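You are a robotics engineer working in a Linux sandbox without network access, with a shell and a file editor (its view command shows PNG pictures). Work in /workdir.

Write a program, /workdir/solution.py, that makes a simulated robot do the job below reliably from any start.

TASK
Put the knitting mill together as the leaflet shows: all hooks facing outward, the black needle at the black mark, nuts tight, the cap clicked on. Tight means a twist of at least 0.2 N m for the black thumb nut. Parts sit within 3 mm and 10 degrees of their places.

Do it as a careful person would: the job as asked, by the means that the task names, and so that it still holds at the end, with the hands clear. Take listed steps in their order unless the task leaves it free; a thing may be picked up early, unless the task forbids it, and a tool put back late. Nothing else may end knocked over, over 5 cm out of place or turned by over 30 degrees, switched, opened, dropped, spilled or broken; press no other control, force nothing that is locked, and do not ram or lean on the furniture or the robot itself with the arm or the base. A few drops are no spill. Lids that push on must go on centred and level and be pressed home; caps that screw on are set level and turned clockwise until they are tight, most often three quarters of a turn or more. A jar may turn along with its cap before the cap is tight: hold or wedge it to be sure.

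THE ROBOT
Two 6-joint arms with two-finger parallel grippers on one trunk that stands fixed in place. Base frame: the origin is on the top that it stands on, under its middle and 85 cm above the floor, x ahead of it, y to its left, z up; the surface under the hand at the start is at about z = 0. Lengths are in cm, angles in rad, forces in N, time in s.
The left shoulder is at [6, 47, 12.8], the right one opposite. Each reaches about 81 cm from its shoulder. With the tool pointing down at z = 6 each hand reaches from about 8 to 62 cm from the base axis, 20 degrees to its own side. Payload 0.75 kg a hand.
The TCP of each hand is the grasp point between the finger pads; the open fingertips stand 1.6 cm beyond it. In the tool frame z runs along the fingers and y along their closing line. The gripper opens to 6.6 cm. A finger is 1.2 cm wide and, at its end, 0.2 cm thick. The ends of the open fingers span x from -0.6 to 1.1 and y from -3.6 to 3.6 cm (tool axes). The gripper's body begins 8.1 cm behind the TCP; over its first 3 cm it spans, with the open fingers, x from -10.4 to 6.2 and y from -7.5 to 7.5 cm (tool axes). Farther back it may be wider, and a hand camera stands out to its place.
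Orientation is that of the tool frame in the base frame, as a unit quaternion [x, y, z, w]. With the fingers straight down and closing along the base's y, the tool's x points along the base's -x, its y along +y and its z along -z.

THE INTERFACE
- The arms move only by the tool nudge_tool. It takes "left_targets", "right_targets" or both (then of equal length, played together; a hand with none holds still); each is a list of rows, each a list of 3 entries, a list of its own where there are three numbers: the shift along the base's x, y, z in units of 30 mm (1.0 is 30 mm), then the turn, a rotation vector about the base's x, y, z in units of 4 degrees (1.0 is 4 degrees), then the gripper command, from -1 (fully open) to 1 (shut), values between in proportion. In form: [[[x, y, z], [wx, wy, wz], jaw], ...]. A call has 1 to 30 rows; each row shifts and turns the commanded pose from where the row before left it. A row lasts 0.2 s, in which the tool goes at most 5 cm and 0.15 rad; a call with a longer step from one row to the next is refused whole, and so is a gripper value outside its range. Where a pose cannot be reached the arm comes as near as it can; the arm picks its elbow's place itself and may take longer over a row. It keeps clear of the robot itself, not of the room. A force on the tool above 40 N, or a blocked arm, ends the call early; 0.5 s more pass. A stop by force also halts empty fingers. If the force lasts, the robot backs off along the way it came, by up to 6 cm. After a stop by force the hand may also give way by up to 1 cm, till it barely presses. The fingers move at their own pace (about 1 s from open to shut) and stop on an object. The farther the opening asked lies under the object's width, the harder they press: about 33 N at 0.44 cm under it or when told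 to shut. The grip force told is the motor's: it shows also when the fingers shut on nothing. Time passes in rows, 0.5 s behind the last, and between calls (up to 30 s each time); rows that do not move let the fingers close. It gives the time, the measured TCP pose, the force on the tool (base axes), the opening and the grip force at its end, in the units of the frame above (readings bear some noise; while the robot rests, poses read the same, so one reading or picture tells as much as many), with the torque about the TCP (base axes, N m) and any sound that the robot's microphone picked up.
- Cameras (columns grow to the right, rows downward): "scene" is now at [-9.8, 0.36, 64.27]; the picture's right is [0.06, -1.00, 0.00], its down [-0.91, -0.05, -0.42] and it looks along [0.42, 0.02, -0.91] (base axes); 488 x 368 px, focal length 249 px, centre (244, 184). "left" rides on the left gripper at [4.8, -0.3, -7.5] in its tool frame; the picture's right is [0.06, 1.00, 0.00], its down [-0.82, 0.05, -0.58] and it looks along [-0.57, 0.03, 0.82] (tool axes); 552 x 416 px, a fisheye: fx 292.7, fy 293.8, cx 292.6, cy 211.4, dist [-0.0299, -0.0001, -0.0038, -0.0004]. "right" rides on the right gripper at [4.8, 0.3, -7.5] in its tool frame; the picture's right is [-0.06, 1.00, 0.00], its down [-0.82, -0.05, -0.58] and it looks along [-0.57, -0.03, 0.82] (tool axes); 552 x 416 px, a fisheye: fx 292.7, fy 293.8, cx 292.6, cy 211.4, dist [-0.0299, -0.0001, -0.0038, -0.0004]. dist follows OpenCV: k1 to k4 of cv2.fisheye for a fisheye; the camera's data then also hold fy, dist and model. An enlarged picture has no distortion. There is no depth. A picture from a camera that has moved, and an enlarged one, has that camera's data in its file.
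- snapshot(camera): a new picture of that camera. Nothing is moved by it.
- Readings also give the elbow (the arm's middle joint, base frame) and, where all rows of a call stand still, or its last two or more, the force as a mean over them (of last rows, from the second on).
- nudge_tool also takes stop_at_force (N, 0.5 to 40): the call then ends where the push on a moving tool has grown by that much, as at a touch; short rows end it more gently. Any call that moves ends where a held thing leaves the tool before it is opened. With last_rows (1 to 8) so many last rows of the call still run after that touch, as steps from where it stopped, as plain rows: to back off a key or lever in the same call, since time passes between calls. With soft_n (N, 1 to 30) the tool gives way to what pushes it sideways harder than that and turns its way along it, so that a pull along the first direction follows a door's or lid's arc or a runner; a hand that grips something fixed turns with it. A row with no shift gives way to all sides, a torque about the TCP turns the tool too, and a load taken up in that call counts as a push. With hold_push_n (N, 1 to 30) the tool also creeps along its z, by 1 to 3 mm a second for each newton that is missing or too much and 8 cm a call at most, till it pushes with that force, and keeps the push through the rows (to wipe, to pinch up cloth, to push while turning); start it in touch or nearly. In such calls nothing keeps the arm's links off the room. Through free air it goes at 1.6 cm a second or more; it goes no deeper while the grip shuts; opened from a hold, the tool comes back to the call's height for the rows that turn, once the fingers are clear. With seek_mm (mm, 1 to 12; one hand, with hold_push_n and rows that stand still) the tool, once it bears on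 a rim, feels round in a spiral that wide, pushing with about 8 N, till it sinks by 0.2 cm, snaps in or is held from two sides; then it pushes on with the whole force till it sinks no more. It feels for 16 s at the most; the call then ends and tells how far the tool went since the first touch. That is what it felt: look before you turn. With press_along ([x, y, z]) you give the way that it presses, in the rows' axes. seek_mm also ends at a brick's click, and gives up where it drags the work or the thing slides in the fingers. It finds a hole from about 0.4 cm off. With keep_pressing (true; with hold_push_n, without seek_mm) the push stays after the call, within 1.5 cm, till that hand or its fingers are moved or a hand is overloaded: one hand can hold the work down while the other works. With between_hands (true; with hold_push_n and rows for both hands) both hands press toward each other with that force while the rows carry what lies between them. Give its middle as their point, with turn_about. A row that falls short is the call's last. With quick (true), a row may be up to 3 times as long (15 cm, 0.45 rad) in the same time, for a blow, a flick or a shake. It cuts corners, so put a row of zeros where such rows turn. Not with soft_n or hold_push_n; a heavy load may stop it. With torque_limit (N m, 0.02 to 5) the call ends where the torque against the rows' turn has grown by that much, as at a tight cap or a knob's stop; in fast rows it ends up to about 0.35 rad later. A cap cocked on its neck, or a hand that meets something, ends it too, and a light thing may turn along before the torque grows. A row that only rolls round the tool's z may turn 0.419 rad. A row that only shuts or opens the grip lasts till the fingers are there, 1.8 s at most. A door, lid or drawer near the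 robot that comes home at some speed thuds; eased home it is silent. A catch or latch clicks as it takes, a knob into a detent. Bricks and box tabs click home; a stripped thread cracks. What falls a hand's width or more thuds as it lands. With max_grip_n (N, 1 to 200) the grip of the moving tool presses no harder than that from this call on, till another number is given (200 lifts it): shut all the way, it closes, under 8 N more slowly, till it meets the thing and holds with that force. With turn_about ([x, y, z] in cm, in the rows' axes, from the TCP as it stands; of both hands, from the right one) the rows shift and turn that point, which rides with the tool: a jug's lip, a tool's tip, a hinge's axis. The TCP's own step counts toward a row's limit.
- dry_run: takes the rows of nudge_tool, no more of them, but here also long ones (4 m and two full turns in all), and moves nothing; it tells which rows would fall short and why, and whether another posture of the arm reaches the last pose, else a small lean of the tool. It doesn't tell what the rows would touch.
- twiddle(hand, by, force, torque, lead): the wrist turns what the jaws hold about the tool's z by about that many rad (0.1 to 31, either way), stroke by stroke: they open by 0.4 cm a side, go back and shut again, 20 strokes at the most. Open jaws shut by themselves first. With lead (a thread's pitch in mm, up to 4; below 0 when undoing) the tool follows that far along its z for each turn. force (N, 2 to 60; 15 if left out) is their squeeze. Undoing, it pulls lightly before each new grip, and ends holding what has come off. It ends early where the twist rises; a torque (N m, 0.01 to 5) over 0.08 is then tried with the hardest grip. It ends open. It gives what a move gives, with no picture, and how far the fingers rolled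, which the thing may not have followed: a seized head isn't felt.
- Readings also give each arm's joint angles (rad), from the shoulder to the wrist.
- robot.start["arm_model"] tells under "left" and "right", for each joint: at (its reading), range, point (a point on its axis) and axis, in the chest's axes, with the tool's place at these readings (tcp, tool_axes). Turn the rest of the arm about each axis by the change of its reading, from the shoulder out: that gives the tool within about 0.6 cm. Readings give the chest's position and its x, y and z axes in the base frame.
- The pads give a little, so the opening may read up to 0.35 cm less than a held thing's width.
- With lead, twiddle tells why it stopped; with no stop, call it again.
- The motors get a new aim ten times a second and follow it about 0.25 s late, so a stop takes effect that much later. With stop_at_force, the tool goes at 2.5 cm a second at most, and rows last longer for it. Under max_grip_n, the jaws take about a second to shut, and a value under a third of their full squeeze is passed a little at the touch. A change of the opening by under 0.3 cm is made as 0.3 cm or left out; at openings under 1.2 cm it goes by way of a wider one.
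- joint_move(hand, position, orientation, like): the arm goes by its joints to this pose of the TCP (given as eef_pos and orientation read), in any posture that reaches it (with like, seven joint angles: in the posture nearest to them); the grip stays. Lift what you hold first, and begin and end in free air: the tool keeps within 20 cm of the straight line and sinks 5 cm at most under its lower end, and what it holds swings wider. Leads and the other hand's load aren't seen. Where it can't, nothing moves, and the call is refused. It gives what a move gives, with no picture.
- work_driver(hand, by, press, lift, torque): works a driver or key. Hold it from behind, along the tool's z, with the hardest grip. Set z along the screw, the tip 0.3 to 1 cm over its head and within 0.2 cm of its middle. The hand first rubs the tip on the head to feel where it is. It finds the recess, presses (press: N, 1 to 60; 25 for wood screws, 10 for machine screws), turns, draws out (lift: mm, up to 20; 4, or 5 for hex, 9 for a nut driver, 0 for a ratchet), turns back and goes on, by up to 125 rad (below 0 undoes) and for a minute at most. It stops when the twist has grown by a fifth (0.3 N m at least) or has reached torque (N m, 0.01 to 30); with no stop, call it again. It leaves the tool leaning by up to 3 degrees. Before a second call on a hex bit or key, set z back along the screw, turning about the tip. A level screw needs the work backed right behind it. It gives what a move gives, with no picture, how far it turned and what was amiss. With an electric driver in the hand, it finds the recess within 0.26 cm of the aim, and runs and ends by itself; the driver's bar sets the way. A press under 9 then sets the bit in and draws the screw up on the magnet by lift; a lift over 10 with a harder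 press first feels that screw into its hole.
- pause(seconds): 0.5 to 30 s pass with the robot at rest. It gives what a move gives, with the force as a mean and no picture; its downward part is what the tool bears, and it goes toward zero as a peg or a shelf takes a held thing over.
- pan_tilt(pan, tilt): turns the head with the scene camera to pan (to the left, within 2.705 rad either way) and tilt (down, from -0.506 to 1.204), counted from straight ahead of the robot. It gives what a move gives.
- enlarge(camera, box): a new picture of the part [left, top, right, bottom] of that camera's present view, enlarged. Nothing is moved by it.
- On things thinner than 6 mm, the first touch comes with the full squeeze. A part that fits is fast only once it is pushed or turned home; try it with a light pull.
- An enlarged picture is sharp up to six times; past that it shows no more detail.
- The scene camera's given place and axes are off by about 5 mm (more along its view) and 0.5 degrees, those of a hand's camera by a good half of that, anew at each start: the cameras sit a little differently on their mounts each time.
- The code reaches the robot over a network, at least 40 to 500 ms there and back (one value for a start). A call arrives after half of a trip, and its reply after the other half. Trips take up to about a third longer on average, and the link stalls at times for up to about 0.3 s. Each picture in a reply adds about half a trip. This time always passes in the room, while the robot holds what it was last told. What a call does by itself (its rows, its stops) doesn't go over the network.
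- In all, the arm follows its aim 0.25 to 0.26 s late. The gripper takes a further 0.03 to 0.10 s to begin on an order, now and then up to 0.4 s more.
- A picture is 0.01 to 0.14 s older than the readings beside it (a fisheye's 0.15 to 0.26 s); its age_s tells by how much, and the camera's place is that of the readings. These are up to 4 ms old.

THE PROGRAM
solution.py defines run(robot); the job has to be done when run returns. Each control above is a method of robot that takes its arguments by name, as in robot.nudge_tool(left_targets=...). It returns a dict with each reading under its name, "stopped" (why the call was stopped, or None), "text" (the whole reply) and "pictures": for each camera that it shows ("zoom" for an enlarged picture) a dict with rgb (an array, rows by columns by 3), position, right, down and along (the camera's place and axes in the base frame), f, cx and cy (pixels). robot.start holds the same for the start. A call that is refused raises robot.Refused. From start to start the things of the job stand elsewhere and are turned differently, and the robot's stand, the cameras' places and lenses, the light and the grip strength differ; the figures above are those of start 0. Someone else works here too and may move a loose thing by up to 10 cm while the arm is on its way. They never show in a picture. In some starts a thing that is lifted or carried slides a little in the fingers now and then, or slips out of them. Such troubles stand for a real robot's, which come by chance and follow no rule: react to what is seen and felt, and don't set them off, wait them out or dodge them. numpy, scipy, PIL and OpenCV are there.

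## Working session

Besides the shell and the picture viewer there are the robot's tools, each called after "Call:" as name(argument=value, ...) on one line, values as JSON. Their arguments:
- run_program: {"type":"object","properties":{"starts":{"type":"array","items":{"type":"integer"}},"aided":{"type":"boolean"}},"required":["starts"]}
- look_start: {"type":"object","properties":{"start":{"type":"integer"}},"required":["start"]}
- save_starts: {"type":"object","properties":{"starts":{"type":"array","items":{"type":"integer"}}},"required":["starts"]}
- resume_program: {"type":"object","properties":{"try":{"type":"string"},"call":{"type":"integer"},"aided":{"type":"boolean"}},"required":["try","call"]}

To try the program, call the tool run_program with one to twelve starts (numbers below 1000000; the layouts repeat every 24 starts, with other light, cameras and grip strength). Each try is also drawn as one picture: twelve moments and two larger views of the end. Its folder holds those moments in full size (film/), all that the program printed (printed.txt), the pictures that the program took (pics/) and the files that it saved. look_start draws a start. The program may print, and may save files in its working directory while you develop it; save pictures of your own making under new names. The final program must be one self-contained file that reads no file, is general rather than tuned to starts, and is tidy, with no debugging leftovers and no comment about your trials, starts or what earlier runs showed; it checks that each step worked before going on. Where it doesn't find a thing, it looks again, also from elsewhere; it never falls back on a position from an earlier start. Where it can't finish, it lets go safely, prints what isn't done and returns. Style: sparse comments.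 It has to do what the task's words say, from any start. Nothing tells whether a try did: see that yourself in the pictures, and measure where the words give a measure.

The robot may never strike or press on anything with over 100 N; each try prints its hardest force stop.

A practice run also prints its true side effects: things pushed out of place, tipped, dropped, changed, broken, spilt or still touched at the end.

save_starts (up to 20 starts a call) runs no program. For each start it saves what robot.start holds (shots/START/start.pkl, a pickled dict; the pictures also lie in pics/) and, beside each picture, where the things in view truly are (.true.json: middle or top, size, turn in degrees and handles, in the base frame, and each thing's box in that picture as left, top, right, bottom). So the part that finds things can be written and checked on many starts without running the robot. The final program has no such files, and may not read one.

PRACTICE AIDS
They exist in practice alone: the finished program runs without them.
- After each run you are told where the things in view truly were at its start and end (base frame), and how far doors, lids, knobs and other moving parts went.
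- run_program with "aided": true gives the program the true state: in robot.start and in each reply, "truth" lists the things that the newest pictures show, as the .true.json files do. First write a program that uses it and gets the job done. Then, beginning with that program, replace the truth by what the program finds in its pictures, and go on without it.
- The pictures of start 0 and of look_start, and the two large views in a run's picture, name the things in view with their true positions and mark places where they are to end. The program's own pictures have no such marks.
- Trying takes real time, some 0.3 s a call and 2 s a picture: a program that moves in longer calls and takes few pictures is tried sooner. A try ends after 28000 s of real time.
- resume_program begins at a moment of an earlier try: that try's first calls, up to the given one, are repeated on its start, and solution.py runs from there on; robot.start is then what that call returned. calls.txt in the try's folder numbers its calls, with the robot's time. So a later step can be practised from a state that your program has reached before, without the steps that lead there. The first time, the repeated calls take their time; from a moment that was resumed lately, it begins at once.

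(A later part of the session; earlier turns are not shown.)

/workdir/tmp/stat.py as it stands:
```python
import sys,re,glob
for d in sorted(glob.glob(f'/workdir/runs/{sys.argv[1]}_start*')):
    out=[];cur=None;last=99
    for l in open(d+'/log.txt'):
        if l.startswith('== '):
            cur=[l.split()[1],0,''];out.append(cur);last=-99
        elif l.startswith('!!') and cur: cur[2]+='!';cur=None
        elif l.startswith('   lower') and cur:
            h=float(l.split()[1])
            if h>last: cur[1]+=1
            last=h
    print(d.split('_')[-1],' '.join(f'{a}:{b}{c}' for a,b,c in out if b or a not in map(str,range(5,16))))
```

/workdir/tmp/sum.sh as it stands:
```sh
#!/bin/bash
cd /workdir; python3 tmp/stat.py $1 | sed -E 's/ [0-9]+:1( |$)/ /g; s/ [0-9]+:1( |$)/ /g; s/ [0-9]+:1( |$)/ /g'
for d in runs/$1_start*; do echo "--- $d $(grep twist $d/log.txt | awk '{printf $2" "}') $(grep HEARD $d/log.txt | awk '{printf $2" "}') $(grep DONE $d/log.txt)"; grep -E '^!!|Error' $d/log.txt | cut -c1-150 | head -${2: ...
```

Call:
run_program(starts=[11,13,15,16,17,18,19,12,28,31])

```text
start 11: the program ran to its end; ended at 695 s after 408 calls; force stops 3, the hardest at 48 N; side effects: none; picture: runs/030_start11/film.png
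truly, at the start (base frame, cm): yellow gear ring middle [27.4, 31.6, 1.6], turned -136.0 degrees; teal clamp ring middle [24.8, -24.0, 1.4], turned -50.0 degrees; black hook needle middle [11.0, 21.4, 4.5], turned 180.0 degrees; blue hook needle middle [11.0, 17.8, 4.5], turned 180.0 degrees; blue hook needle middle [11.0, 14.2, 4.5], turned 180.0 degrees; blue hook needle middle [11.0, -14.2, 4.5], turned 180.0 degrees; blue hook needle middle [11.0, -17.8, 4.5], turned 180.0 degrees; blue hook needle middle [11.0, -21.4, 4.5], turned 180.0 degrees; blue hook needle middle [11.0, -25.0, 4.5], turned 180.0 degrees; blue hook needle middle [11.0, -28.6, 4.5], turned 180.0 degrees; blue hook needle middle [11.0, -32.2, 4.5], turned 180.0 degrees; blue hook needle middle [11.0, 32.2, 4.5], turned 180.0 degrees; blue hook needle middle [11.0, 28.6, 4.5], turned 180.0 degrees; blue hook needle middle [11.0, 25.0, 4.5], turned 180.0 degrees; white crank wheel middle [10.9, -2.8, 4.2], turned -90.0 degrees; green yarn guide middle [39.1, 19.5, 0.6], turned 148.0 degrees
truly, at the end (base frame, cm): yellow gear ring middle [22.3, -23.2, 3.0], turned 150.0 degrees; teal clamp ring middle [22.4, -23.3, 4.4], turned -55.0 degrees; black hook needle middle [11.1, 21.4, 4.5], turned -180.0 degrees; blue hook needle middle [11.1, 17.8, 4.5], turned -180.0 degrees; blue hook needle middle [11.1, 14.2, 4.5], turned -180.0 degrees; blue hook needle middle [11.1, -14.2, 4.5], turned -180.0 degrees; blue hook needle middle [11.1, -17.8, 4.5], turned -180.0 degrees; blue hook needle middle [11.1, -21.4, 4.5], turned -180.0 degrees; blue hook needle middle [11.1, -25.0, 4.5], turned -180.0 degrees; blue hook needle middle [11.1, -28.6, 4.5], turned -180.0 degrees; blue hook needle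 middle [11.1, -32.2, 4.5], turned -180.0 degrees; blue hook needle middle [11.1, 32.2, 4.5], turned -180.0 degrees; blue hook needle middle [11.1, 28.6, 4.5], turned -180.0 degrees; blue hook needle middle [11.1, 25.0, 4.5], turned -180.0 degrees; white crank wheel middle [10.9, -2.8, 4.2], turned -90.0 degrees; green yarn guide middle [39.1, 19.5, 0.6], turned 148.0 degrees
Traceback (most recent call last):
  File "solution.py", line 1849, in run
    try: body(B,robot)
         ~~~~^^^^^^^^^
  File "solution.py", line 1881, in body
    B.assemble()
    ~~~~~~~~~~^^
  File "solution.py", line 1788, in assemble
    raise Trouble(f"the {seat.part.name} could not be fitted")
<run_path>.Trouble: the black thumb nut could not be fitted

start 13: the program ran to its end; ended at 1323 s after 717 calls; force stops 0; side effects: none; picture: runs/030_start13/film.png
truly, at the start (base frame, cm): yellow gear ring middle [21.2, 31.2, 1.6], turned -9.0 degrees; teal clamp ring middle [24.8, -24.0, 1.4], turned -50.0 degrees; black hook needle middle [11.0, 21.4, 4.5], turned -180.0 degrees; blue hook needle middle [11.0, 17.8, 4.5], turned -180.0 degrees; blue hook needle middle [11.0, -14.2, 4.5], turned -180.0 degrees; blue hook needle middle [11.0, -17.8, 4.5], turned -180.0 degrees; blue hook needle middle [11.0, -21.4, 4.5], turned -180.0 degrees; blue hook needle middle [11.0, -25.0, 4.5], turned -180.0 degrees; blue hook needle middle [11.0, -28.6, 4.5], turned -180.0 degrees; blue hook needle middle [11.0, -32.2, 4.5], turned -180.0 degrees; blue hook needle middle [11.0, 32.2, 4.5], turned -180.0 degrees; blue hook needle middle [11.0, 28.6, 4.5], turned -180.0 degrees; blue hook needle middle [11.0, 25.0, 4.5], turned -180.0 degrees; white crank wheel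 middle [10.9, -2.8, 4.2], turned -90.0 degrees; green yarn guide middle [36.1, 24.4, 1.1], turned -69.0 degrees; orange row counter middle [3.5, 16.2, 1.1], turned -164.0 degrees
truly, at the end (base frame, cm): yellow gear ring middle [23.8, -0.1, 3.0], turned 11.0 degrees; teal clamp ring middle [24.0, 0.0, 4.4], turned -61.0 degrees; black hook needle middle [18.8, 0.0, 8.1], turned 179.0 degrees; blue hook needle middle [26.4, 4.3, 8.1], turned 59.0 degrees; blue hook needle middle [28.3, 2.4, 8.1], turned 29.0 degrees; blue hook needle middle [28.9, -0.2, 8.1], turned -1.0 degrees; blue hook needle middle [28.2, -2.6, 8.1], turned -31.0 degrees; blue hook needle middle [26.3, -4.4, 8.1], turned -61.0 degrees; blue hook needle middle [23.8, -5.1, 8.1], turned -91.0 degrees; blue hook needle middle [21.3, -4.4, 8.1], turned -122.0 degrees; blue hook needle middle [19.5, -2.5, 8.1], turned -151.0 degrees; blue hook needle middle [19.6, 2.5, 8.1], turned 149.0 degrees; blue hook needle middle [21.4, 4.3, 8.1], turned 119.0 degrees; blue hook needle middle [24.0, 5.0, 8.1], turned 89.0 degrees; white crank wheel middle [17.7, -7.1, 5.6], turned -91.0 degrees; green yarn guide middle [30.3, 4.2, 6.5], turned 36.0 degrees

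start 15: the program ran to its end; ended at 1153 s after 678 calls; force stops 0; side effects: none; picture: runs/030_start15/film.png
truly, at the start (base frame, cm): yellow gear ring middle [23.1, 29.5, 1.6], turned 165.0 degrees; teal clamp ring middle [24.8, -24.0, 1.4], turned -50.0 degrees; black hook needle middle [11.0, 21.4, 4.5], turned -180.0 degrees; blue hook needle middle [11.0, 17.8, 4.5], turned -180.0 degrees; blue hook needle middle [11.0, 14.2, 4.5], turned -180.0 degrees; blue hook needle middle [11.0, -14.2, 4.5], turned -180.0 degrees; blue hook needle middle [11.0, -17.8, 4.5], turned -180.0 degrees; blue hook needle middle [11.0, -21.4, 4.5], turned -180.0 degrees; blue hook needle middle [11.0, -25.0, 4.5], turned -180.0 degrees; blue hook needle middle [11.0, -28.6, 4.5], turned -180.0 degrees; blue hook needle middle [11.0, -32.2, 4.5], turned -180.0 degrees; blue hook needle middle [11.0, 32.2, 4.5], turned -180.0 degrees; blue hook needle middle [11.0, 28.6, 4.5], turned -180.0 degrees; blue hook needle middle [11.0, 25.0, 4.5], turned -180.0 degrees; white crank wheel middle [10.9, -2.8, 4.2], turned -90.0 degrees; green yarn guide middle [35.6, 24.7, 1.3], turned 113.0 degrees
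truly, at the end (base frame, cm): yellow gear ring middle [24.1, 0.1, 3.0], turned -175.0 degrees; teal clamp ring middle [24.0, 0.0, 4.4], turned -60.0 degrees; black hook needle middle [18.9, 0.1, 8.1], turned 179.0 degrees; blue hook needle middle [26.5, 4.4, 8.1], turned 60.0 degrees; blue hook needle middle [28.4, 2.6, 8.1], turned 30.0 degrees; blue hook needle middle [29.0, 0.0, 8.1], turned 0.0 degrees; blue hook needle middle [28.4, -2.5, 8.1], turned -31.0 degrees; blue hook needle middle [26.5, -4.3, 8.1], turned -61.0 degrees; blue hook needle middle [24.0, -5.0, 8.1], turned -90.0 degrees; blue hook needle middle [21.5, -4.3, 8.1], turned -120.0 degrees; blue hook needle middle [19.6, -2.4, 8.1], turned -150.0 degrees; blue hook needle middle [19.6, 2.6, 8.1], turned 150.0 degrees; blue hook needle middle [21.5, 4.5, 8.1], turned 120.0 degrees; blue hook needle middle [24.0, 5.1, 8.1], turned 90.0 degrees; white crank wheel middle [18.0, -7.1, 5.6], turned -90.0 degrees; green yarn guide middle [30.3, 4.4, 6.6], turned 35.0 degrees

start 16: the program ran to its end; ended at 1281 s after 755 calls; force stops 0; side effects: none; picture: runs/030_start16/film.png
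truly, at the start (base frame, cm): yellow gear ring middle [24.8, 32.2, 1.6], turned 166.0 degrees; teal clamp ring middle [24.8, -24.0, 1.4], turned -50.0 degrees; black hook needle middle [11.0, 21.4, 4.5], turned -180.0 degrees; blue hook needle middle [11.0, 17.8, 4.5], turned -180.0 degrees; blue hook needle middle [11.0, 14.2, 4.5], turned -180.0 degrees; blue hook needle middle [11.0, -14.2, 4.5], turned -180.0 degrees; blue hook needle middle [11.0, -17.8, 4.5], turned -180.0 degrees; blue hook needle middle [11.0, -21.4, 4.5], turned -180.0 degrees; blue hook needle middle [11.0, -25.0, 4.5], turned -180.0 degrees; blue hook needle middle [11.0, -28.6, 4.5], turned -180.0 degrees; blue hook needle middle [11.0, -32.2, 4.5], turned -180.0 degrees; blue hook needle middle [11.0, 32.2, 4.5], turned -180.0 degrees; blue hook needle middle [11.0, 28.6, 4.5], turned -180.0 degrees; blue hook needle middle [11.0, 25.0, 4.5], turned -180.0 degrees; white crank wheel middle [10.9, -2.8, 4.2], turned -90.0 degrees; green yarn guide middle [36.8, 16.2, 1.2], turned -38.0 degrees
truly, at the end (base frame, cm): yellow gear ring middle [23.5, -0.2, 3.0], turned 83.0 degrees; teal clamp ring middle [23.6, -0.1, 4.4], turned -62.0 degrees; black hook needle middle [18.5, 0.0, 8.1], turned 177.0 degrees; blue hook needle middle [26.3, 4.1, 8.1], turned 58.0 degrees; blue hook needle middle [28.1, 2.1, 8.1], turned 27.0 degrees; blue hook needle middle [28.6, -0.4, 8.1], turned -3.0 degrees; blue hook needle middle [27.8, -2.9, 8.1], turned -33.0 degrees; blue hook needle middle [25.9, -4.7, 8.1], turned -63.0 degrees; blue hook needle middle [23.4, -5.3, 8.1], turned -92.0 degrees; blue hook needle middle [20.9, -4.5, 8.1], turned -123.0 degrees; blue hook needle middle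 [19.1, -2.6, 8.1], turned -152.0 degrees; blue hook needle middle [19.3, 2.5, 8.1], turned 148.0 degrees; blue hook needle middle [21.3, 4.2, 8.1], turned 118.0 degrees; blue hook needle middle [23.8, 4.8, 8.1], turned 87.0 degrees; white crank wheel middle [17.3, -7.1, 5.6], turned -92.0 degrees; green yarn guide middle [30.0, 3.9, 6.6], turned 33.0 degrees

start 17: the program ran to its end; ended at 1395 s after 788 calls; force stops 0; side effects: none; picture: runs/030_start17/film.png
truly, at the start (base frame, cm): yellow gear ring middle [23.0, 32.1, 1.6], turned -143.0 degrees; teal clamp ring middle [24.8, -24.0, 1.4], turned -50.0 degrees; black hook needle middle [11.0, 21.4, 4.5], turned 180.0 degrees; blue hook needle middle [11.0, 17.8, 4.5], turned 180.0 degrees; blue hook needle middle [11.0, 14.2, 4.5], turned 180.0 degrees; blue hook needle middle [11.0, -14.2, 4.5], turned 180.0 degrees; blue hook needle middle [11.0, -17.8, 4.5], turned 180.0 degrees; blue hook needle middle [11.0, -21.4, 4.5], turned 180.0 degrees; blue hook needle middle [11.0, -25.0, 4.5], turned 180.0 degrees; blue hook needle middle [11.0, -28.6, 4.5], turned 180.0 degrees; blue hook needle middle [11.0, -32.2, 4.5], turned 180.0 degrees; blue hook needle middle [11.0, 32.2, 4.5], turned 180.0 degrees; blue hook needle middle [11.0, 28.6, 4.5], turned 180.0 degrees; blue hook needle middle [11.0, 25.0, 4.5], turned 180.0 degrees; white crank wheel middle [10.9, -2.8, 4.2], turned -90.0 degrees; green yarn guide middle [22.9, 19.0, 1.5], turned 59.0 degrees
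truly, at the end (base frame, cm): yellow gear ring middle [23.4, -0.2, 3.0], turned -125.0 degrees; teal clamp ring middle [23.4, -0.2, 4.4], turned -63.0 degrees; black hook needle middle [18.4, 0.1, 8.1], turned 177.0 degrees; blue hook needle middle [26.1, 4.1, 8.1], turned 57.0 degrees; blue hook needle middle [27.9, 2.2, 8.1], turned 27.0 degrees; blue hook needle middle [28.5, -0.4, 8.1], turned -3.0 degrees; blue hook needle middle [27.6, -2.9, 8.1], turned -33.0 degrees; blue hook needle middle [25.7, -4.6, 8.1], turned -63.0 degrees; blue hook needle middle [23.2, -5.1, 8.1], turned -93.0 degrees; blue hook needle middle [20.7, -4.4, 8.1], turned -123.0 degrees; blue hook needle middle [18.9, -2.4, 8.1], turned -153.0 degrees; blue hook needle middle [19.2, 2.6, 8.1], turned 147.0 degrees; blue hook needle middle [21.1, 4.4, 8.1], turned 117.0 degrees; blue hook needle middle [23.6, 4.9, 8.1], turned 87.0 degrees; white crank wheel middle [17.0, -7.0, 5.6], turned -93.0 degrees; green yarn guide middle [29.9, 3.9, 6.6], turned 32.0 degrees

start 18: the program ran to its end; ended at 1306 s after 754 calls; force stops 0; side effects: none; picture: runs/030_start18/film.png
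truly, at the start (base frame, cm): yellow gear ring middle [32.4, 26.1, 1.6], turned -82.0 degrees; teal clamp ring middle [24.8, -24.0, 1.4], turned -50.0 degrees; black hook needle middle [11.0, 21.4, 4.5], turned 180.0 degrees; blue hook needle middle [11.0, 17.8, 4.5], turned 180.0 degrees; blue hook needle middle [11.0, 14.2, 4.5], turned 180.0 degrees; blue hook needle middle [11.0, -14.2, 4.5], turned 180.0 degrees; blue hook needle middle [11.0, -17.8, 4.5], turned 180.0 degrees; blue hook needle middle [11.0, -21.4, 4.5], turned 180.0 degrees; blue hook needle middle [11.0, -25.0, 4.5], turned 180.0 degrees; blue hook needle middle [11.0, -28.6, 4.5], turned 180.0 degrees; blue hook needle middle [11.0, -32.2, 4.5], turned 180.0 degrees; blue hook needle middle [11.0, 32.2, 4.5], turned 180.0 degrees; blue hook needle middle [11.0, 28.6, 4.5], turned 180.0 degrees; blue hook needle middle [11.0, 25.0, 4.5], turned 180.0 degrees; white crank wheel middle [10.9, -2.8, 4.2], turned -90.0 degrees; green yarn guide middle [35.6, 14.2, 0.8], turned -155.0 degrees
truly, at the end (base frame, cm): yellow gear ring middle [23.8, 0.2, 3.0], turned -164.0 degrees; teal clamp ring middle [23.9, 0.2, 4.4], turned -62.0 degrees; black hook needle middle [18.8, 0.3, 8.1], turned 178.0 degrees; blue hook needle middle [26.6, 4.4, 8.1], turned 58.0 degrees; blue hook needle middle [28.3, 2.6, 8.1], turned 28.0 degrees; blue hook needle middle [28.9, 0.0, 8.1], turned -2.0 degrees; blue hook needle middle [28.1, -2.5, 8.1], turned -32.0 degrees; blue hook needle middle [26.2, -4.3, 8.1], turned -62.0 degrees; blue hook needle middle [23.7, -4.9, 8.1], turned -92.0 degrees; blue hook needle middle [21.1, -4.1, 8.1], turned -122.0 degrees; blue hook needle middle [19.4, -2.2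, 8.1], turned -152.0 degrees; blue hook needle middle [19.6, 2.9, 8.1], turned 148.0 degrees; blue hook needle middle [21.5, 4.7, 8.1], turned 118.0 degrees; blue hook needle middle [24.0, 5.2, 8.1], turned 88.0 degrees; white crank wheel middle [17.6, -6.7, 5.6], turned -92.0 degrees; green yarn guide middle [30.3, 4.3, 6.6], turned 33.0 degrees

start 19: the program ran to its end; ended at 1244 s after 762 calls; force stops 0; side effects: none; picture: runs/030_start19/film.png
truly, at the start (base frame, cm): yellow gear ring middle [31.4, 29.2, 1.5], turned 96.0 degrees; teal clamp ring middle [24.8, -24.0, 1.4], turned -50.0 degrees; black hook needle middle [11.0, 21.4, 4.5], turned -180.0 degrees; blue hook needle middle [11.0, 17.8, 4.5], turned -180.0 degrees; blue hook needle middle [11.0, 14.2, 4.5], turned -180.0 degrees; blue hook needle middle [11.0, -14.2, 4.5], turned -180.0 degrees; blue hook needle middle [11.0, -17.8, 4.5], turned -180.0 degrees; blue hook needle middle [11.0, -21.4, 4.5], turned -180.0 degrees; blue hook needle middle [11.0, -25.0, 4.5], turned -180.0 degrees; blue hook needle middle [11.0, -28.6, 4.5], turned -180.0 degrees; blue hook needle middle [11.0, -32.2, 4.5], turned -180.0 degrees; blue hook needle middle [11.0, 32.2, 4.5], turned -180.0 degrees; blue hook needle middle [11.0, 28.6, 4.5], turned -180.0 degrees; blue hook needle middle [11.0, 25.0, 4.5], turned -180.0 degrees; white crank wheel middle [10.9, -2.8, 4.2], turned -90.0 degrees; green yarn guide middle [21.9, 17.2, 1.5], turned 171.0 degrees
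truly, at the end (base frame, cm): yellow gear ring middle [23.6, 0.1, 3.0], turned -7.0 degrees; teal clamp ring middle [23.7, 0.1, 4.4], turned -62.0 degrees; black hook needle middle [18.6, 0.2, 8.1], turned 178.0 degrees; blue hook needle middle [26.3, 4.4, 8.1], turned 58.0 degrees; blue hook needle middle [28.1, 2.4, 8.1], turned 28.0 degrees; blue hook needle middle [28.7, -0.1, 8.1], turned -2.0 degrees; blue hook needle middle [28.0, -2.6, 8.1], turned -32.0 degrees; blue hook needle middle [26.0, -4.4, 8.1], turned -62.0 degrees; blue hook needle middle [23.5, -5.0, 8.1], turned -92.0 degrees; blue hook needle middle [21.0, -4.3, 8.1], turned -122.0 degrees; blue hook needle middle [19.2, -2.4, 8.1], turned -152.0 degrees; blue hook needle middle [19.3, 2.7, 8.1], turned 148.0 degrees; blue hook needle middle [21.3, 4.5, 8.1], turned 118.0 degrees; blue hook needle middle [23.8, 5.1, 8.1], turned 88.0 degrees; white crank wheel middle [17.4, -6.8, 5.6], turned -92.0 degrees; green yarn guide middle [30.2, 4.3, 6.6], turned 33.0 degrees

start 12: the program ran to its end; ended at 1293 s after 696 calls; force stops 0; side effects: none; picture: runs/030_start12/film.png
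truly, at the start (base frame, cm): yellow gear ring middle [31.5, 31.3, 1.4], turned 103.0 degrees; teal clamp ring middle [24.8, -24.0, 1.4], turned -50.0 degrees; black hook needle middle [11.0, 21.4, 4.5], turned 180.0 degrees; blue hook needle middle [11.0, 17.8, 4.5], turned 180.0 degrees; blue hook needle middle [11.0, 14.2, 4.5], turned 180.0 degrees; blue hook needle middle [11.0, -14.2, 4.5], turned 180.0 degrees; blue hook needle middle [11.0, -17.8, 4.5], turned 180.0 degrees; blue hook needle middle [11.0, -21.4, 4.5], turned 180.0 degrees; blue hook needle middle [11.0, -25.0, 4.5], turned 180.0 degrees; blue hook needle middle [11.0, -28.6, 4.5], turned 180.0 degrees; blue hook needle middle [11.0, -32.2, 4.5], turned 180.0 degrees; blue hook needle middle [11.0, 32.2, 4.5], turned 180.0 degrees; blue hook needle middle [11.0, 28.6, 4.5], turned 180.0 degrees; blue hook needle middle [11.0, 25.0, 4.5], turned 180.0 degrees; white crank wheel middle [10.9, -2.8, 4.2], turned -90.0 degrees; green yarn guide middle [31.5, 15.8, 5.1], turned 180.0 degrees
truly, at the end (base frame, cm): yellow gear ring middle [23.9, 0.3, 3.0], turned 99.0 degrees; teal clamp ring middle [23.9, 0.3, 4.4], turned -61.0 degrees; black hook needle middle [18.9, 0.4, 8.1], turned 179.0 degrees; blue hook needle middle [26.5, 4.6, 8.1], turned 59.0 degrees; blue hook needle middle [28.4, 2.8, 8.1], turned 28.0 degrees; blue hook needle middle [29.0, 0.2, 8.1], turned -1.0 degrees; blue hook needle middle [28.2, -2.3, 8.1], turned -31.0 degrees; blue hook needle middle [26.4, -4.1, 8.1], turned -61.0 degrees; blue hook needle middle [23.8, -4.8, 8.1], turned -91.0 degrees; blue hook needle middle [21.3, -4.0, 8.1], turned -121.0 degrees; blue hook needle middle [19.5, -2.2, 8.1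], turned -151.0 degrees; blue hook needle middle [19.6, 2.9, 8.1], turned 149.0 degrees; blue hook needle middle [21.5, 4.7, 8.1], turned 119.0 degrees; blue hook needle middle [24.1, 5.4, 8.1], turned 89.0 degrees; white crank wheel middle [17.8, -6.7, 5.6], turned -91.0 degrees; green yarn guide middle [30.3, 4.6, 6.6], turned 34.0 degrees

start 28: the program ran to its end; ended at 1384 s after 910 calls; force stops 0; side effects: none; picture: runs/030_start28/film.png
truly, at the start (base frame, cm): yellow gear ring middle [31.6, 26.0, 1.6], turned 78.0 degrees; teal clamp ring middle [24.8, -24.0, 1.4], turned -50.0 degrees; black hook needle middle [11.0, 21.4, 4.5], turned 180.0 degrees; blue hook needle middle [11.0, 17.8, 4.5], turned 180.0 degrees; blue hook needle middle [11.0, 14.2, 4.5], turned 180.0 degrees; blue hook needle middle [11.0, -21.4, 4.5], turned 180.0 degrees; blue hook needle middle [11.0, -25.0, 4.5], turned 180.0 degrees; blue hook needle middle [11.0, -28.6, 4.5], turned 180.0 degrees; blue hook needle middle [11.0, -32.2, 4.5], turned 180.0 degrees; blue hook needle middle [11.0, 32.2, 4.5], turned 180.0 degrees; blue hook needle middle [11.0, 28.6, 4.5], turned 180.0 degrees; blue hook needle middle [11.0, 25.0, 4.5], turned 180.0 degrees; white crank wheel middle [10.9, -2.8, 4.2], turned -90.0 degrees; green yarn guide middle [21.2, 24.6, 1.5], turned 4.0 degrees; orange row counter middle [1.6, 34.6, 1.1], turned 154.0 degrees; black thumb nut middle [11.1, 9.2, 1.7], turned -90.0 degrees
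truly, at the end (base frame, cm): yellow gear ring middle [23.9, 0.1, 3.0], turned 95.0 degrees; teal clamp ring middle [23.9, 0.1, 4.4], turned -62.0 degrees; black hook needle middle [18.8, 0.3, 8.1], turned 178.0 degrees; blue hook needle middle [26.5, 4.3, 8.1], turned 58.0 degrees; blue hook needle middle [28.3, 2.5, 8.1], turned 28.0 degrees; blue hook needle middle [28.9, -0.1, 8.1], turned -2.0 degrees; blue hook needle middle [28.2, -2.6, 8.1], turned -32.0 degrees; blue hook needle middle [26.3, -4.4, 8.1], turned -63.0 degrees; blue hook needle middle [23.7, -5.0, 8.1], turned -92.0 degrees; blue hook needle middle [21.2, -4.2, 8.1], turned -122.0 degrees; blue hook needle middle [19.4, -2.3, 8.1], turned -152.0 degrees; blue hook needle middle [19.6, 2.7, 8.1], turned 148.0 degrees; blue hook needle middle [21.5, 4.5, 8.1], turned 118.0 degrees; blue hook needle middle [24.1, 5.1, 8.1], turned 88.0 degrees; white crank wheel middle [17.7, -6.8, 5.6], turned -92.0 degrees; green yarn guide middle [21.3, 24.7, 1.5], turned 4.0 degrees
Traceback (most recent call last):
  File "solution.py", line 1849, in run
    try: body(B,robot)
         ~~~~^^^^^^^^^
  File "solution.py", line 1881, in body
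    B.assemble()
    ~~~~~~~~~~^^
  File "solution.py", line 1788, in assemble
    raise Trouble(f"the {seat.part.name} could not be fitted")
<run_path>.Trouble: the orange row counter could not be fitted

start 31: the program ran to its end; ended at 1195 s after 742 calls; force stops 0; side effects: none; picture: runs/030_start31/film.png
truly, at the start (base frame, cm): yellow gear ring middle [22.8, 37.4, 1.3], turned 39.0 degrees; teal clamp ring middle [24.8, -24.0, 1.4], turned -50.0 degrees; blue hook needle middle [11.0, -14.2, 4.5], turned 180.0 degrees; blue hook needle middle [11.0, -17.8, 4.5], turned 180.0 degrees; blue hook needle middle [11.0, -21.4, 4.5], turned 180.0 degrees; blue hook needle middle [11.0, -25.0, 4.5], turned 180.0 degrees; blue hook needle middle [11.0, -28.6, 4.5], turned 180.0 degrees; blue hook needle middle [11.0, -32.2, 4.5], turned 180.0 degrees; blue hook needle middle [11.1, 32.2, 4.5], turned 180.0 degrees; white crank wheel middle [10.9, -2.8, 4.2], turned -90.0 degrees; green yarn guide middle [24.6, 15.3, 1.5], turned -111.0 degrees; orange row counter middle [2.1, 12.9, 1.1], turned -129.0 degrees; black thumb nut middle [11.1, 9.2, 1.7], turned -90.0 degrees; black thumb nut middle [11.1, 4.0, 1.7], turned -90.0 degrees; eyelet press lever middle [39.5, -48.0, 29.9], turned to -0.0 degrees (shut 0.0, open 50.0); eyelet press ram middle [42.0, -48.0, 10.9], slid to 0.0 (shut 0.0, open 2.2)
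truly, at the end (base frame, cm): yellow gear ring middle [24.0, 0.6, 3.0], turned -43.0 degrees; teal clamp ring middle [24.0, 0.5, 4.4], turned -62.0 degrees; black hook needle middle [18.9, 0.6, 8.1], turned 178.0 degrees; blue hook needle middle [26.7, 4.7, 8.1], turned 58.0 degrees; blue hook needle middle [28.5, 2.9, 8.1], turned 28.0 degrees; blue hook needle middle [29.0, 0.2, 8.1], turned -2.0 degrees; blue hook needle middle [28.2, -2.2, 8.1], turned -32.0 degrees; blue hook needle middle [26.4, -4.0, 8.1], turned -62.0 degrees; blue hook needle middle [23.8, -4.6, 8.1], turned -92.0 degrees; blue hook needle middle [21.2, -3.8, 8.1], turned -122.0 degrees; blue hook needle middle [19.5, -1.9, 8.1], turned -152.0 degrees; blue hook needle middle [19.8, 3.2, 8.1], turned 148.0 degrees; blue hook needle middle [21.6, 5.0, 8.1], turned 118.0 degrees; blue hook needle middle [24.1, 5.5, 8.1], turned 88.0 degrees; white crank wheel middle [17.7, -6.5, 5.6], turned -93.0 degrees; green yarn guide middle [30.4, 4.6, 6.6], turned 33.0 degrees
truly, parts that move: eyelet press lever turns from 0 (shut) to 50 (open) degrees: -0 at the start, -0 to -0 on the way, -0 at the end; eyelet press ram slides from 0 (shut) to 22 (open) mm: 0 at the start, 0 to 0 on the way, 0 at the end
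```

```bash
cd /workdir && tmp/sum.sh 030 6 | cut -c1-190; grep -n "^==\|^!!\|track\|twist" runs/030_start11/log.txt | cut -c1-170 | head -30
```

```text
start11 1:0 1:1! 1:0 3:1!
start12 7:1 9:2 17:1 
start13 0:0! 3:2 11:1 19:1
start15 7:1 15:1 
start16 4:4 12:1 19:0! 19:0! 19:0 
start17 2:1! 10:1 18:1 
start18 7:1 13:4 
start19 1:2 2:1! 10:1 18:1 
start28 7:1 15:1 18:0! 18:0! 18:0! 18:0! 18:0!
start31 7:1 9:2 17:1 
--- runs/030_start11 0.30   
!! the mill is not where it was t 188.7 call 92 [[], []]
!! the nut is not on its stud t 600.9 call 333 [[], []]
!! the left hand cannot reach [ 16.8 -15.3   8.9] t 616.5 call 349 [[], []]
!! the left hand cannot reach [ 16.8 -15.3   8.9] t 633.2 call 363 [[], []]
!! the left hand cannot reach [ 16.8 -15.3   8.9] t 649.6 call 378 [[], []]
!! the left hand cannot reach [ 16.8 -15.3   8.9] t 667.3 call 393 [[], []]
--- runs/030_start12 0.31 0.29  snap  DONE 0 t 1286.2 calls 694
--- runs/030_start13 0.30 0.30  snap  DONE 0 t 1316.1 calls 715
!! the left arm was stopped on its way: stopped in row 5 (left hand): the held thing left the tool; the commanded pose is now the measured one t 132.1
--- runs/030_start15 0.29 0.30  snap  DONE 0 t 1148.2 calls 676
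--- runs/030_start16 0.31 0.29  snap  DONE 0 t 1276.7 calls 753
!! the green yarn guide is not where it was t 1121.9 call 679 [[], []]
!! the green yarn guide is not where it was t 1146.1 call 691 [[], []]
--- runs/030_start17 0.28 0.31 0.30  snap  DONE 0 t 1389.9 calls 786
!! the nut is not on its stud t 372.6 call 196 [[], []]
--- runs/030_start18 0.30 0.31  snap  DONE 0 t 1300.5 calls 752
--- runs/030_start19 0.32 0.30  snap  DONE 0 t 1239.4 calls 760
!! the nut is not on its stud t 297.8 call 161 [[], []]
--- runs/030_start28 0.30 0.21 0.23 0.23 0.29  snap  
!! the left hand met something on its way down t 1231.5 call 786 [['left hand out of reach, approached as far as the arm can: row 2 (row 2: the arm wo
!! the left hand met something on its way down t 1265.1 call 814 [['left hand out of reach, approached as far as the arm can: row 3 (row 3: the arm wo
!! the left hand met something on its way down t 1298.7 call 842 [['left hand out of reach, approached as far as the arm can: row 3 (row 3: the arm wo
!! the left hand met something on its way down t 1334.0 call 870 [['left hand out of reach, approached as far as the arm can: row 3 (row 3: the arm wo
!! the left hand met something on its way down t 1368.8 call 899 [['left hand out of reach, approached as far as the arm can: row 1 (row 1: the arm wo
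--- runs/030_start31 0.29 0.33  snap  DONE 0 t 1190.9 calls 740
64:== 0 yellow gear ring left cost 0.31 t 113.4 call 50  yaw/lean [(-50, 0), (-131, 0)]
83:== 1 teal clamp ring right cost 0.61 t 144.0 call 69  yaw/lean [(129, 0), (119, 0)]
88:== 1 teal clamp ring right cost 0.61 t 158.6 call 72  yaw/lean [(129, 0), (119, 0)]
110:!! the mill is not where it was t 188.7 call 92 [[], []]
124:  track 0.02 [-3.6 -1.6 -0.   0.  -0.   0.1]
126:  track 0.55 [ -13.7 -225.7    0.     0.    -0.     6.6]
180:== 1 teal clamp ring right cost 0.52 t 247.5 call 149  yaw/lean [(127, 0), (126, 0)]
185:== 1 teal clamp ring right cost 0.60 t 259.7 call 152  yaw/lean [(127, 3), (126, 0)]
206:== 2 black thumb nut right cost 0.52 t 289.6 call 174  yaw/lean [(75, 0), (51, 0)]
263:  twist 0.30 drag -0.02
266:  track 0.54 [-2.7 -2.1 -0.   0.  -0.  -1.6]
268:== 3 black thumb nut right cost 0.77 t 461.3 call 269  yaw/lean [(104, 0), (79, 0)]
309:!! the nut is not on its stud t 600.9 call 333 [[], []]
313:  track 0.53 [-0.4 -4.5 -0.   0.  -0.   0.4]
339:!! the left hand cannot reach [ 16.8 -15.3   8.9] t 616.5 call 349 [[], []]
343:  track 0.54 [ 0.1  0.  -0.   0.  -0.   0. ]
366:!! the left hand cannot reach [ 16.8 -15.3   8.9] t 633.2 call 363 [[], []]
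370:  track 0.54 [-0.  0. -0.  0. -0. -0.]
397:!! the left hand cannot reach [ 16.8 -15.3   8.9] t 649.6 call 378 [[], []]
401:  track 0.54 [ 0. -0. -0.  0. -0.  0.]
427:!! the left hand cannot reach [ 16.8 -15.3   8.9] t 667.3 call 393 [[], []]
431:  track 0.54 [-0.  0. -0.  0. -0.  0.]
```

View /workdir/runs/030_start11/film.png

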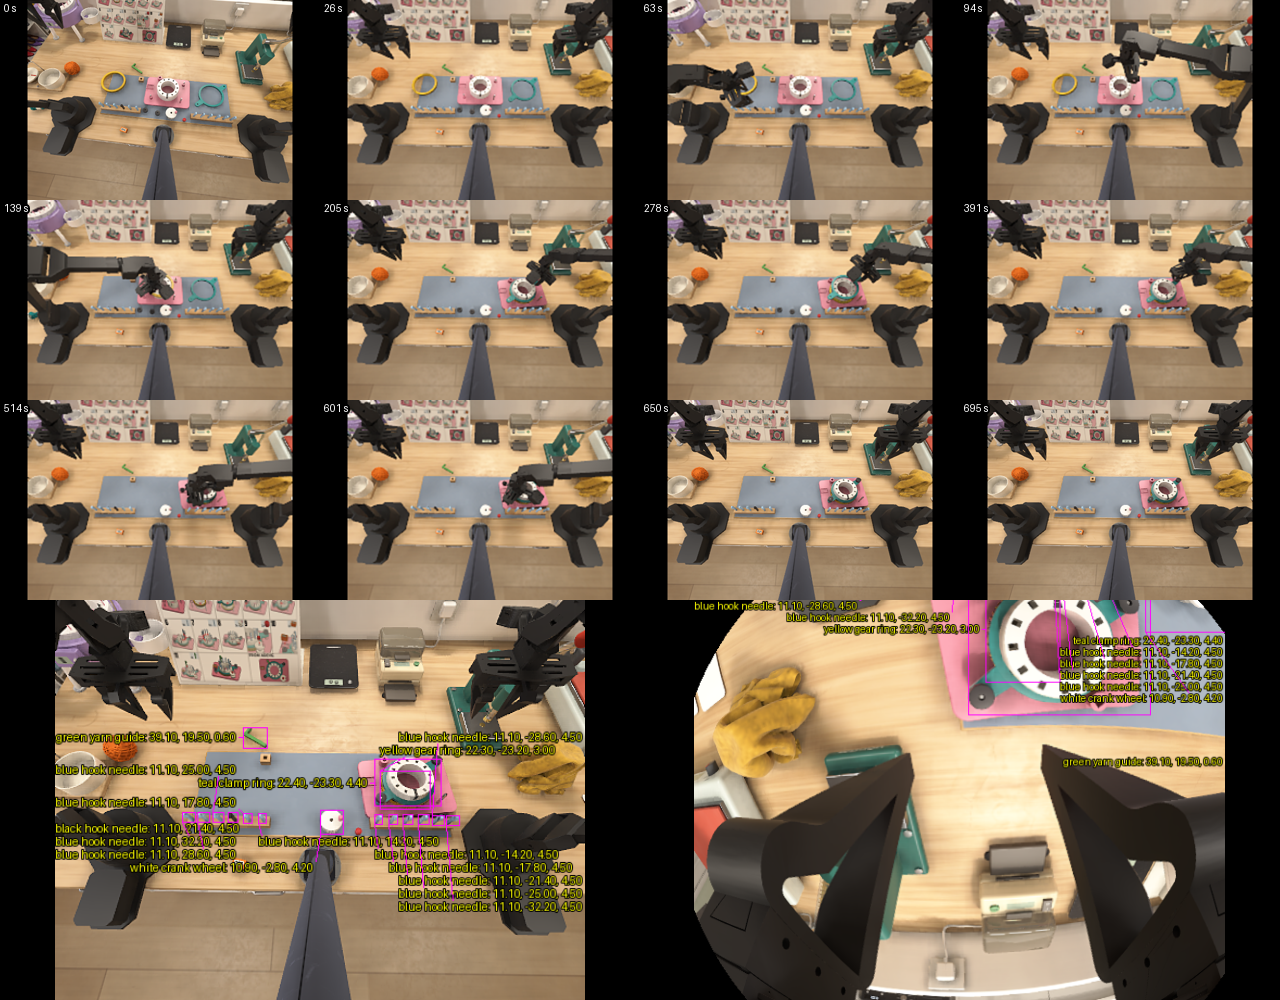

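```bash
cd /workdir && sed -n '64,127p' runs/030_start11/log.txt | cut -c1-200; sed -n '84,100p' runs/030_start11/calls.txt | cut -c1-200
```

```text
== 0 yellow gear ring left cost 0.31 t 113.4 call 50  yaw/lean [(-50, 0), (-131, 0)]
   [27 yellow gear ring]
  inspect 0.80 0.51 0.96 [ 1.2  1.7 -2.1 -0.1  0.5  0. ]
    sink 0.9 [[0.8, -0.2, 9.8]] [0.1 0.1 0.1]
    sink 0.0 [[0.7, 0.3, 0.1]] [0.1 0.1 0.1]
  at grasp [ 0.3 -0.1 -0.   0.   0.2  0. ]
  width 0.96 [-0.3  0.7 -2.1 -0.1 -0.1 -0.1]
   [28 wide]
   mill 0.65 n 305 [ 0.3 -0.1 -0.1 -0.1  0.  -0. ]
  in hand 0.69 0.48 [ 0.7 -5.3 -0.1  0.2  0.   4.3] slid 0.71 [ 0.7 -5.3 -0.1  0.2  0.   1.6] width 0.96
    sink 0.5 [[-0.0, -0.6, 4.3]] [ 0.2 -0.  -0.2]
    sink 0.0 [[-0.8, 0.8, 0.0]] [0.2 0.3 0. ]
    sink 0.0 [[-0.5, -0.2, -0.5]] [-0.  0.  0.]
   lower 4.60 [-0.4  0.7 46.4 -0.1 -0.1  0. ] [-0.1, -2.2, 4.7] []
   lower 4.25 [-0.3  0.8 41.6  0.2  0.2  0.1] [-1.3, 1.1, 5.3] []
   lower 3.95 [-0.9  1.1 40.6  0.2  0.  -0. ] [-0.5, 0.5, 8.9] []
   [29 yellow gear ring]
  check 0.76 0.46 0.90 [-1.4 -0.2  1.1 -0.6  0.6 -1.5]
# ck seat 1 call 69
== 1 teal clamp ring right cost 0.61 t 144.0 call 69  yaw/lean [(129, 0), (119, 0)]
   [30 teal clamp ring]
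  rival 0.93 against 0.22
  inspect 0.93 0.68 0.97 [-30.5  14.    0.4  -0.    0.8   0.1]
# ck seat 1 call 72
== 1 teal clamp ring right cost 0.61 t 158.6 call 72  yaw/lean [(129, 0), (119, 0)]
   [31 teal clamp ring]
  inspect 0.90 0.63 0.98 [ 0.6  0.1  0.3 -0.1 -0.1  0. ]
    sink 0.9 [[0.0, 0.7, 10.0]] [ 0.1 -0.2 -0.4]
    sink 0.0 [[-0.4, 0.5, 0.4]] [-0.1 -0.2 -0.4]
  at grasp [-0.7  0.1 -0.1  0.2 -0.1 -0. ]
  width 2.63 [-0.9 -0.1 -0.5  0.1  0.   0.1]
   [32 wide]
   mill 0.73 n 252 [ 0.2 -0.7  0.7  0.2 -0.   0.1]
  in hand 0.76 0.55 [-0.4  0.5 -0.7 -0.   0.4 -0.3] slid 0.77 [-0.4  0.5 -0.9  0.   0.5 -0.3] width 2.63
    sink 0.5 [[0.2, 0.2, 2.8], [-0.1, 0.1, 3.1]] [-0.1  0.1  0.1]
    sink 0.0 [[1.0, 2.0, 1.5], [0.7, 1.9, 1.4]] [ 0.2 -0.1  0.1]
    sink 0.0 [[0.0, 1.6, 0.3], [0.4, 1.8, 0.0]] [ 0.2 -0.1 -0.2]
    sink 0.0 [[-0.4, 0.4, -0.1], [-0.1, 0.5, -0.2]] [-0.1 -0.  -0.1]
   lower 2.95 [ 1.1  0.4 30.1 -0.  -0.  -0.1] [0.3, 0.6, 4.1] []
   lower 1.85 [-0.   0.1 18.2  0.  -0.1  0.1] [-1.0, -2.4, 3.3] []
   lower 0.75 [ 0.3  1.   8.2  0.  -0.1  0.2] [-0.4, 1.3, 5.8] []
   lower 0.00 [ 0.4  1.3  7.6  0.6 -0.3  0.1] [1.4, 3.0, 18.0] []
   [33 stuck]
   [34 wide]
   mill 0.30 n 100 [ 0.7 -4.3  7.1  2.5  0.8 -0.8]
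  in hand 0.41 0.21 [-2.6  1.6  0.9 -0.1  0.8 -1. ] slid 0.59 [ -0.6   2.7 -11.1   0.1  -6.5  -1.6] width 2.59
!! the mill is not where it was t 188.7 call 92 [[], []]
# ck seat 1 call 92
    sink 0.5 [[2.9, 0.3, 5.8]] [0.6 0.2 1.2]
    sink 0.0 [[1.8, -0.3, 3.2]] [0.5 0.2 0.3]
    sink 0.0 [[1.8, -0.2, 3.0]] [0.5 0.2 0.2]
    sink 0.0 [[1.9, -0.1, 2.9]] [0.6 0.2 0.2]
    sink 0.0 [[1.9, -0.2, 2.8]] [0.6 0.2 0.2]
    sink 0.0 [[1.8, -0.0, 2.8]] [0.6 0.2 0.1]
   lower 1.70 [ 1.7  0.8 22.3  0.4 -0.6  0.2] [0.1, -10.1, 31.6] []
   lower 0.60 [ 1.6  1.2 13.6  0.5 -0.6  0.5] [-2.2, -1.9, 2.1] ['stopped in row 6 (right hand): the force on the tool passed its limit at 40 N (the reading']
   lower 0.00 [ 3.1  1.9 11.   0.8 -0.7 -0.5] [-3.5, -1.1, -1.1] ['stopped in row 4 (right hand): the force on the tool passed its limit at 43 N (the reading']
   lower -0.30 [ 2.9  2.  10.8  0.8 -0.8 -0.4] [-2.8, -2.0, 2.8] ['stopped in row 4 (right hand): the force on the tool passed its limit at 48 N (the reading']
   [35 scene]
   [36 scene]
  track 0.02 [-3.6 -1.6 -0.   0.  -0.   0.1]
   [37 scene]
  track 0.55 [ -13.7 -225.7    0.     0.    -0.     6.6]
   [38 scene]
84 178.3 s nudge_tool
85 179.6 s nudge_tool
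86 181.0 s nudge_tool
87 182.7 s nudge_tool
88 184.4 s nudge_tool
89 185.9 s nudge_tool
90 186.1 s enlarge
91 188.7 s nudge_tool
92 188.9 s snapshot
93 194.2 s nudge_tool
94 195.5 s nudge_tool
95 196.8 s nudge_tool
96 198.1 s nudge_tool
97 199.4 s nudge_tool
98 200.7 s nudge_tool
99 202.0 s nudge_tool
100 203.5 s nudge_tool
```

```bash
cd /workdir; ls; wc -l src/*.py exp/log.py exp/e22.py; cat mk.sh; cat exp/e22.py; cat exp/log.py
```

```text
exp
mk.sh
pics
runs
shots
solution.py
src
start0
tmp
tools
  106 src/a_geom.py
  303 src/b_vision.py
  188 src/c_kit.py
  292 src/d_arm.py
  201 src/e_find.py
  243 src/f_bench.py
   97 src/g_plan.py
  381 src/h_work.py
   67 exp/log.py
    6 exp/e22.py
 1884 total
#!/bin/bash
cd /workdir; cat src/*.py exp/log.py "$1" > solution.py; python3 -c "import ast;ast.parse(open('solution.py').read())"
def body(B,robot):
    B.prepare()
    B.assemble()
    say('DONE',len(B.open_seats()),'t',robot.t,'calls',robot.n)
    B.scene();B.scene(B.mill[:3,3]+4*Z,4)
run=guarded(body)
import pickle, time
np.set_printoptions(precision=2, suppress=True, linewidth=200)
SAVED=[];LAGLOG=[];LOG=[]
def say(*a):
    LOG.append(' '.join(str(x) for x in a))
def keep(v,tag,a=None,**k):
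    if a is not None: k.update(side=a.side,width=a.width)
    d=dict(v.__dict__);d['rgb']=(v.rgb*255).round().astype(np.uint8);d['hands']=[];d.pop('fingers',0);d['tag']=tag;d.update(k);SAVED.append(d);say('   [%d %s]'%(len(SAVED)-1,tag));return v
def dump(extra=None):
    pickle.dump((SAVED,extra),open('views.pkl','wb'));pickle.dump(LAGLOG,open('lag.pkl','wb'));open('log.txt','w').write('\n'.join(LOG)+'\n')
MM=np.r_[[10]*3,[57.3]*3]
def rel(A,Bt):
    D=inv(A)@Bt;return (np.r_[D[:3,3],rotvec(D[:3,:3])]*MM).round(1)
def wrel(A,Bt): return (gap(A,Bt)*MM).round(1)
def sounds(a): return [l[:90] for l in a.reply['text'].split('\n')[0:] if not l.startswith(('left_','right_','chest','head pan','left joints','right joints','t:','stops so far')) and l.strip() and l not in QUIET]
QUIET=set();MOUTH=False
def brief(r): return ' / '.join(l for l in r['text'].split('\n') if not any(l.startswith(k) for k in ('left_','right_','chest','head pan','left joints','right joints')))
TRUTH={}
class Spy:
    def __init__(s,r): s.r=r;s.n=0;s.t=0
    def __getattr__(s,k):
        f=getattr(s.r,k)
        if k in('start','Refused'): return f
        def g(**a):
            r=f(**a);s.n+=1;s.t=r.get('t',s.t)
            if r.get('truth'):
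                TRUTH['now']=r['truth']
            return r
        return g
def truth(name,near=None):
    L=TRUTH.get('now',[]);L=L.get('things',[]) if isinstance(L,dict) else L
    L=[t for t in L if name in t['name']]
    if near is not None: L=sorted(L,key=lambda t:norm(np.array(t['centre'][:2])-near[:2]))[:1]
    return [{k:v for k,v in t.items() if k not in('box',)} for t in L]
def guarded(body,ck=None):
    def run(robot):
        robot=Spy(robot);B=restore(ck,robot) if ck else Fitter(robot)
        try: body(B,robot)
        except Exception:
            import traceback;say(traceback.format_exc());print(traceback.format_exc()[-600:])
        finally: dump(dict(mill=B.mill))
    return run

def table():
    G=globals();T={}
    for k,v in list(G.items()):
        if isinstance(v,Part):
            T['part '+k]=v
            for i,g in enumerate(v.grasps): T.setdefault('grasp %s %d'%(k,i),g)
    for k in ('MILL','RACK','BLOCK'): T[k]=G[k]
    for i,s in enumerate(SEATS): T['seat %d'%i]=s
    return T
def checkpoint(B,k):
    ids={id(v):n for n,v in table().items()};ids[id(B.robot)]='robot'
    class P(pickle.Pickler):
        def persistent_id(s,o): return ids.get(id(o)) or ('class '+o.__name__ if isinstance(o,type) and globals().get(o.__name__) is o else None)
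    wide,B.wide=B.wide,None;d=dict(wide.__dict__);d['rgb']=(wide.rgb*255).astype(np.uint8)
    for a in B.arms: a.whole.rgb=None;a.reply={k:v for k,v in a.reply.items() if k!='pictures'}
    P(open('ck%d.pkl'%B.robot.n,'wb')).dump((B.__dict__,d));B.wide=wide
    say('# ck seat',k,'call',B.robot.n)
def restore(path,robot):
    T=table();T['robot']=robot
    class U(pickle.Unpickler):
        def persistent_load(s,n): return globals()[n[6:]] if n.startswith('class ') else T[n]
    st,d=U(open(path,'rb')).load();B=Fitter.__new__(Fitter);B.__dict__.update(st)
    B.wide=View.__new__(View);B.wide.__dict__.update(d);B.wide.rgb=d['rgb'].astype(np.float32)/255
    robot.n=int(path.split('ck')[-1][:-4]);return B
```

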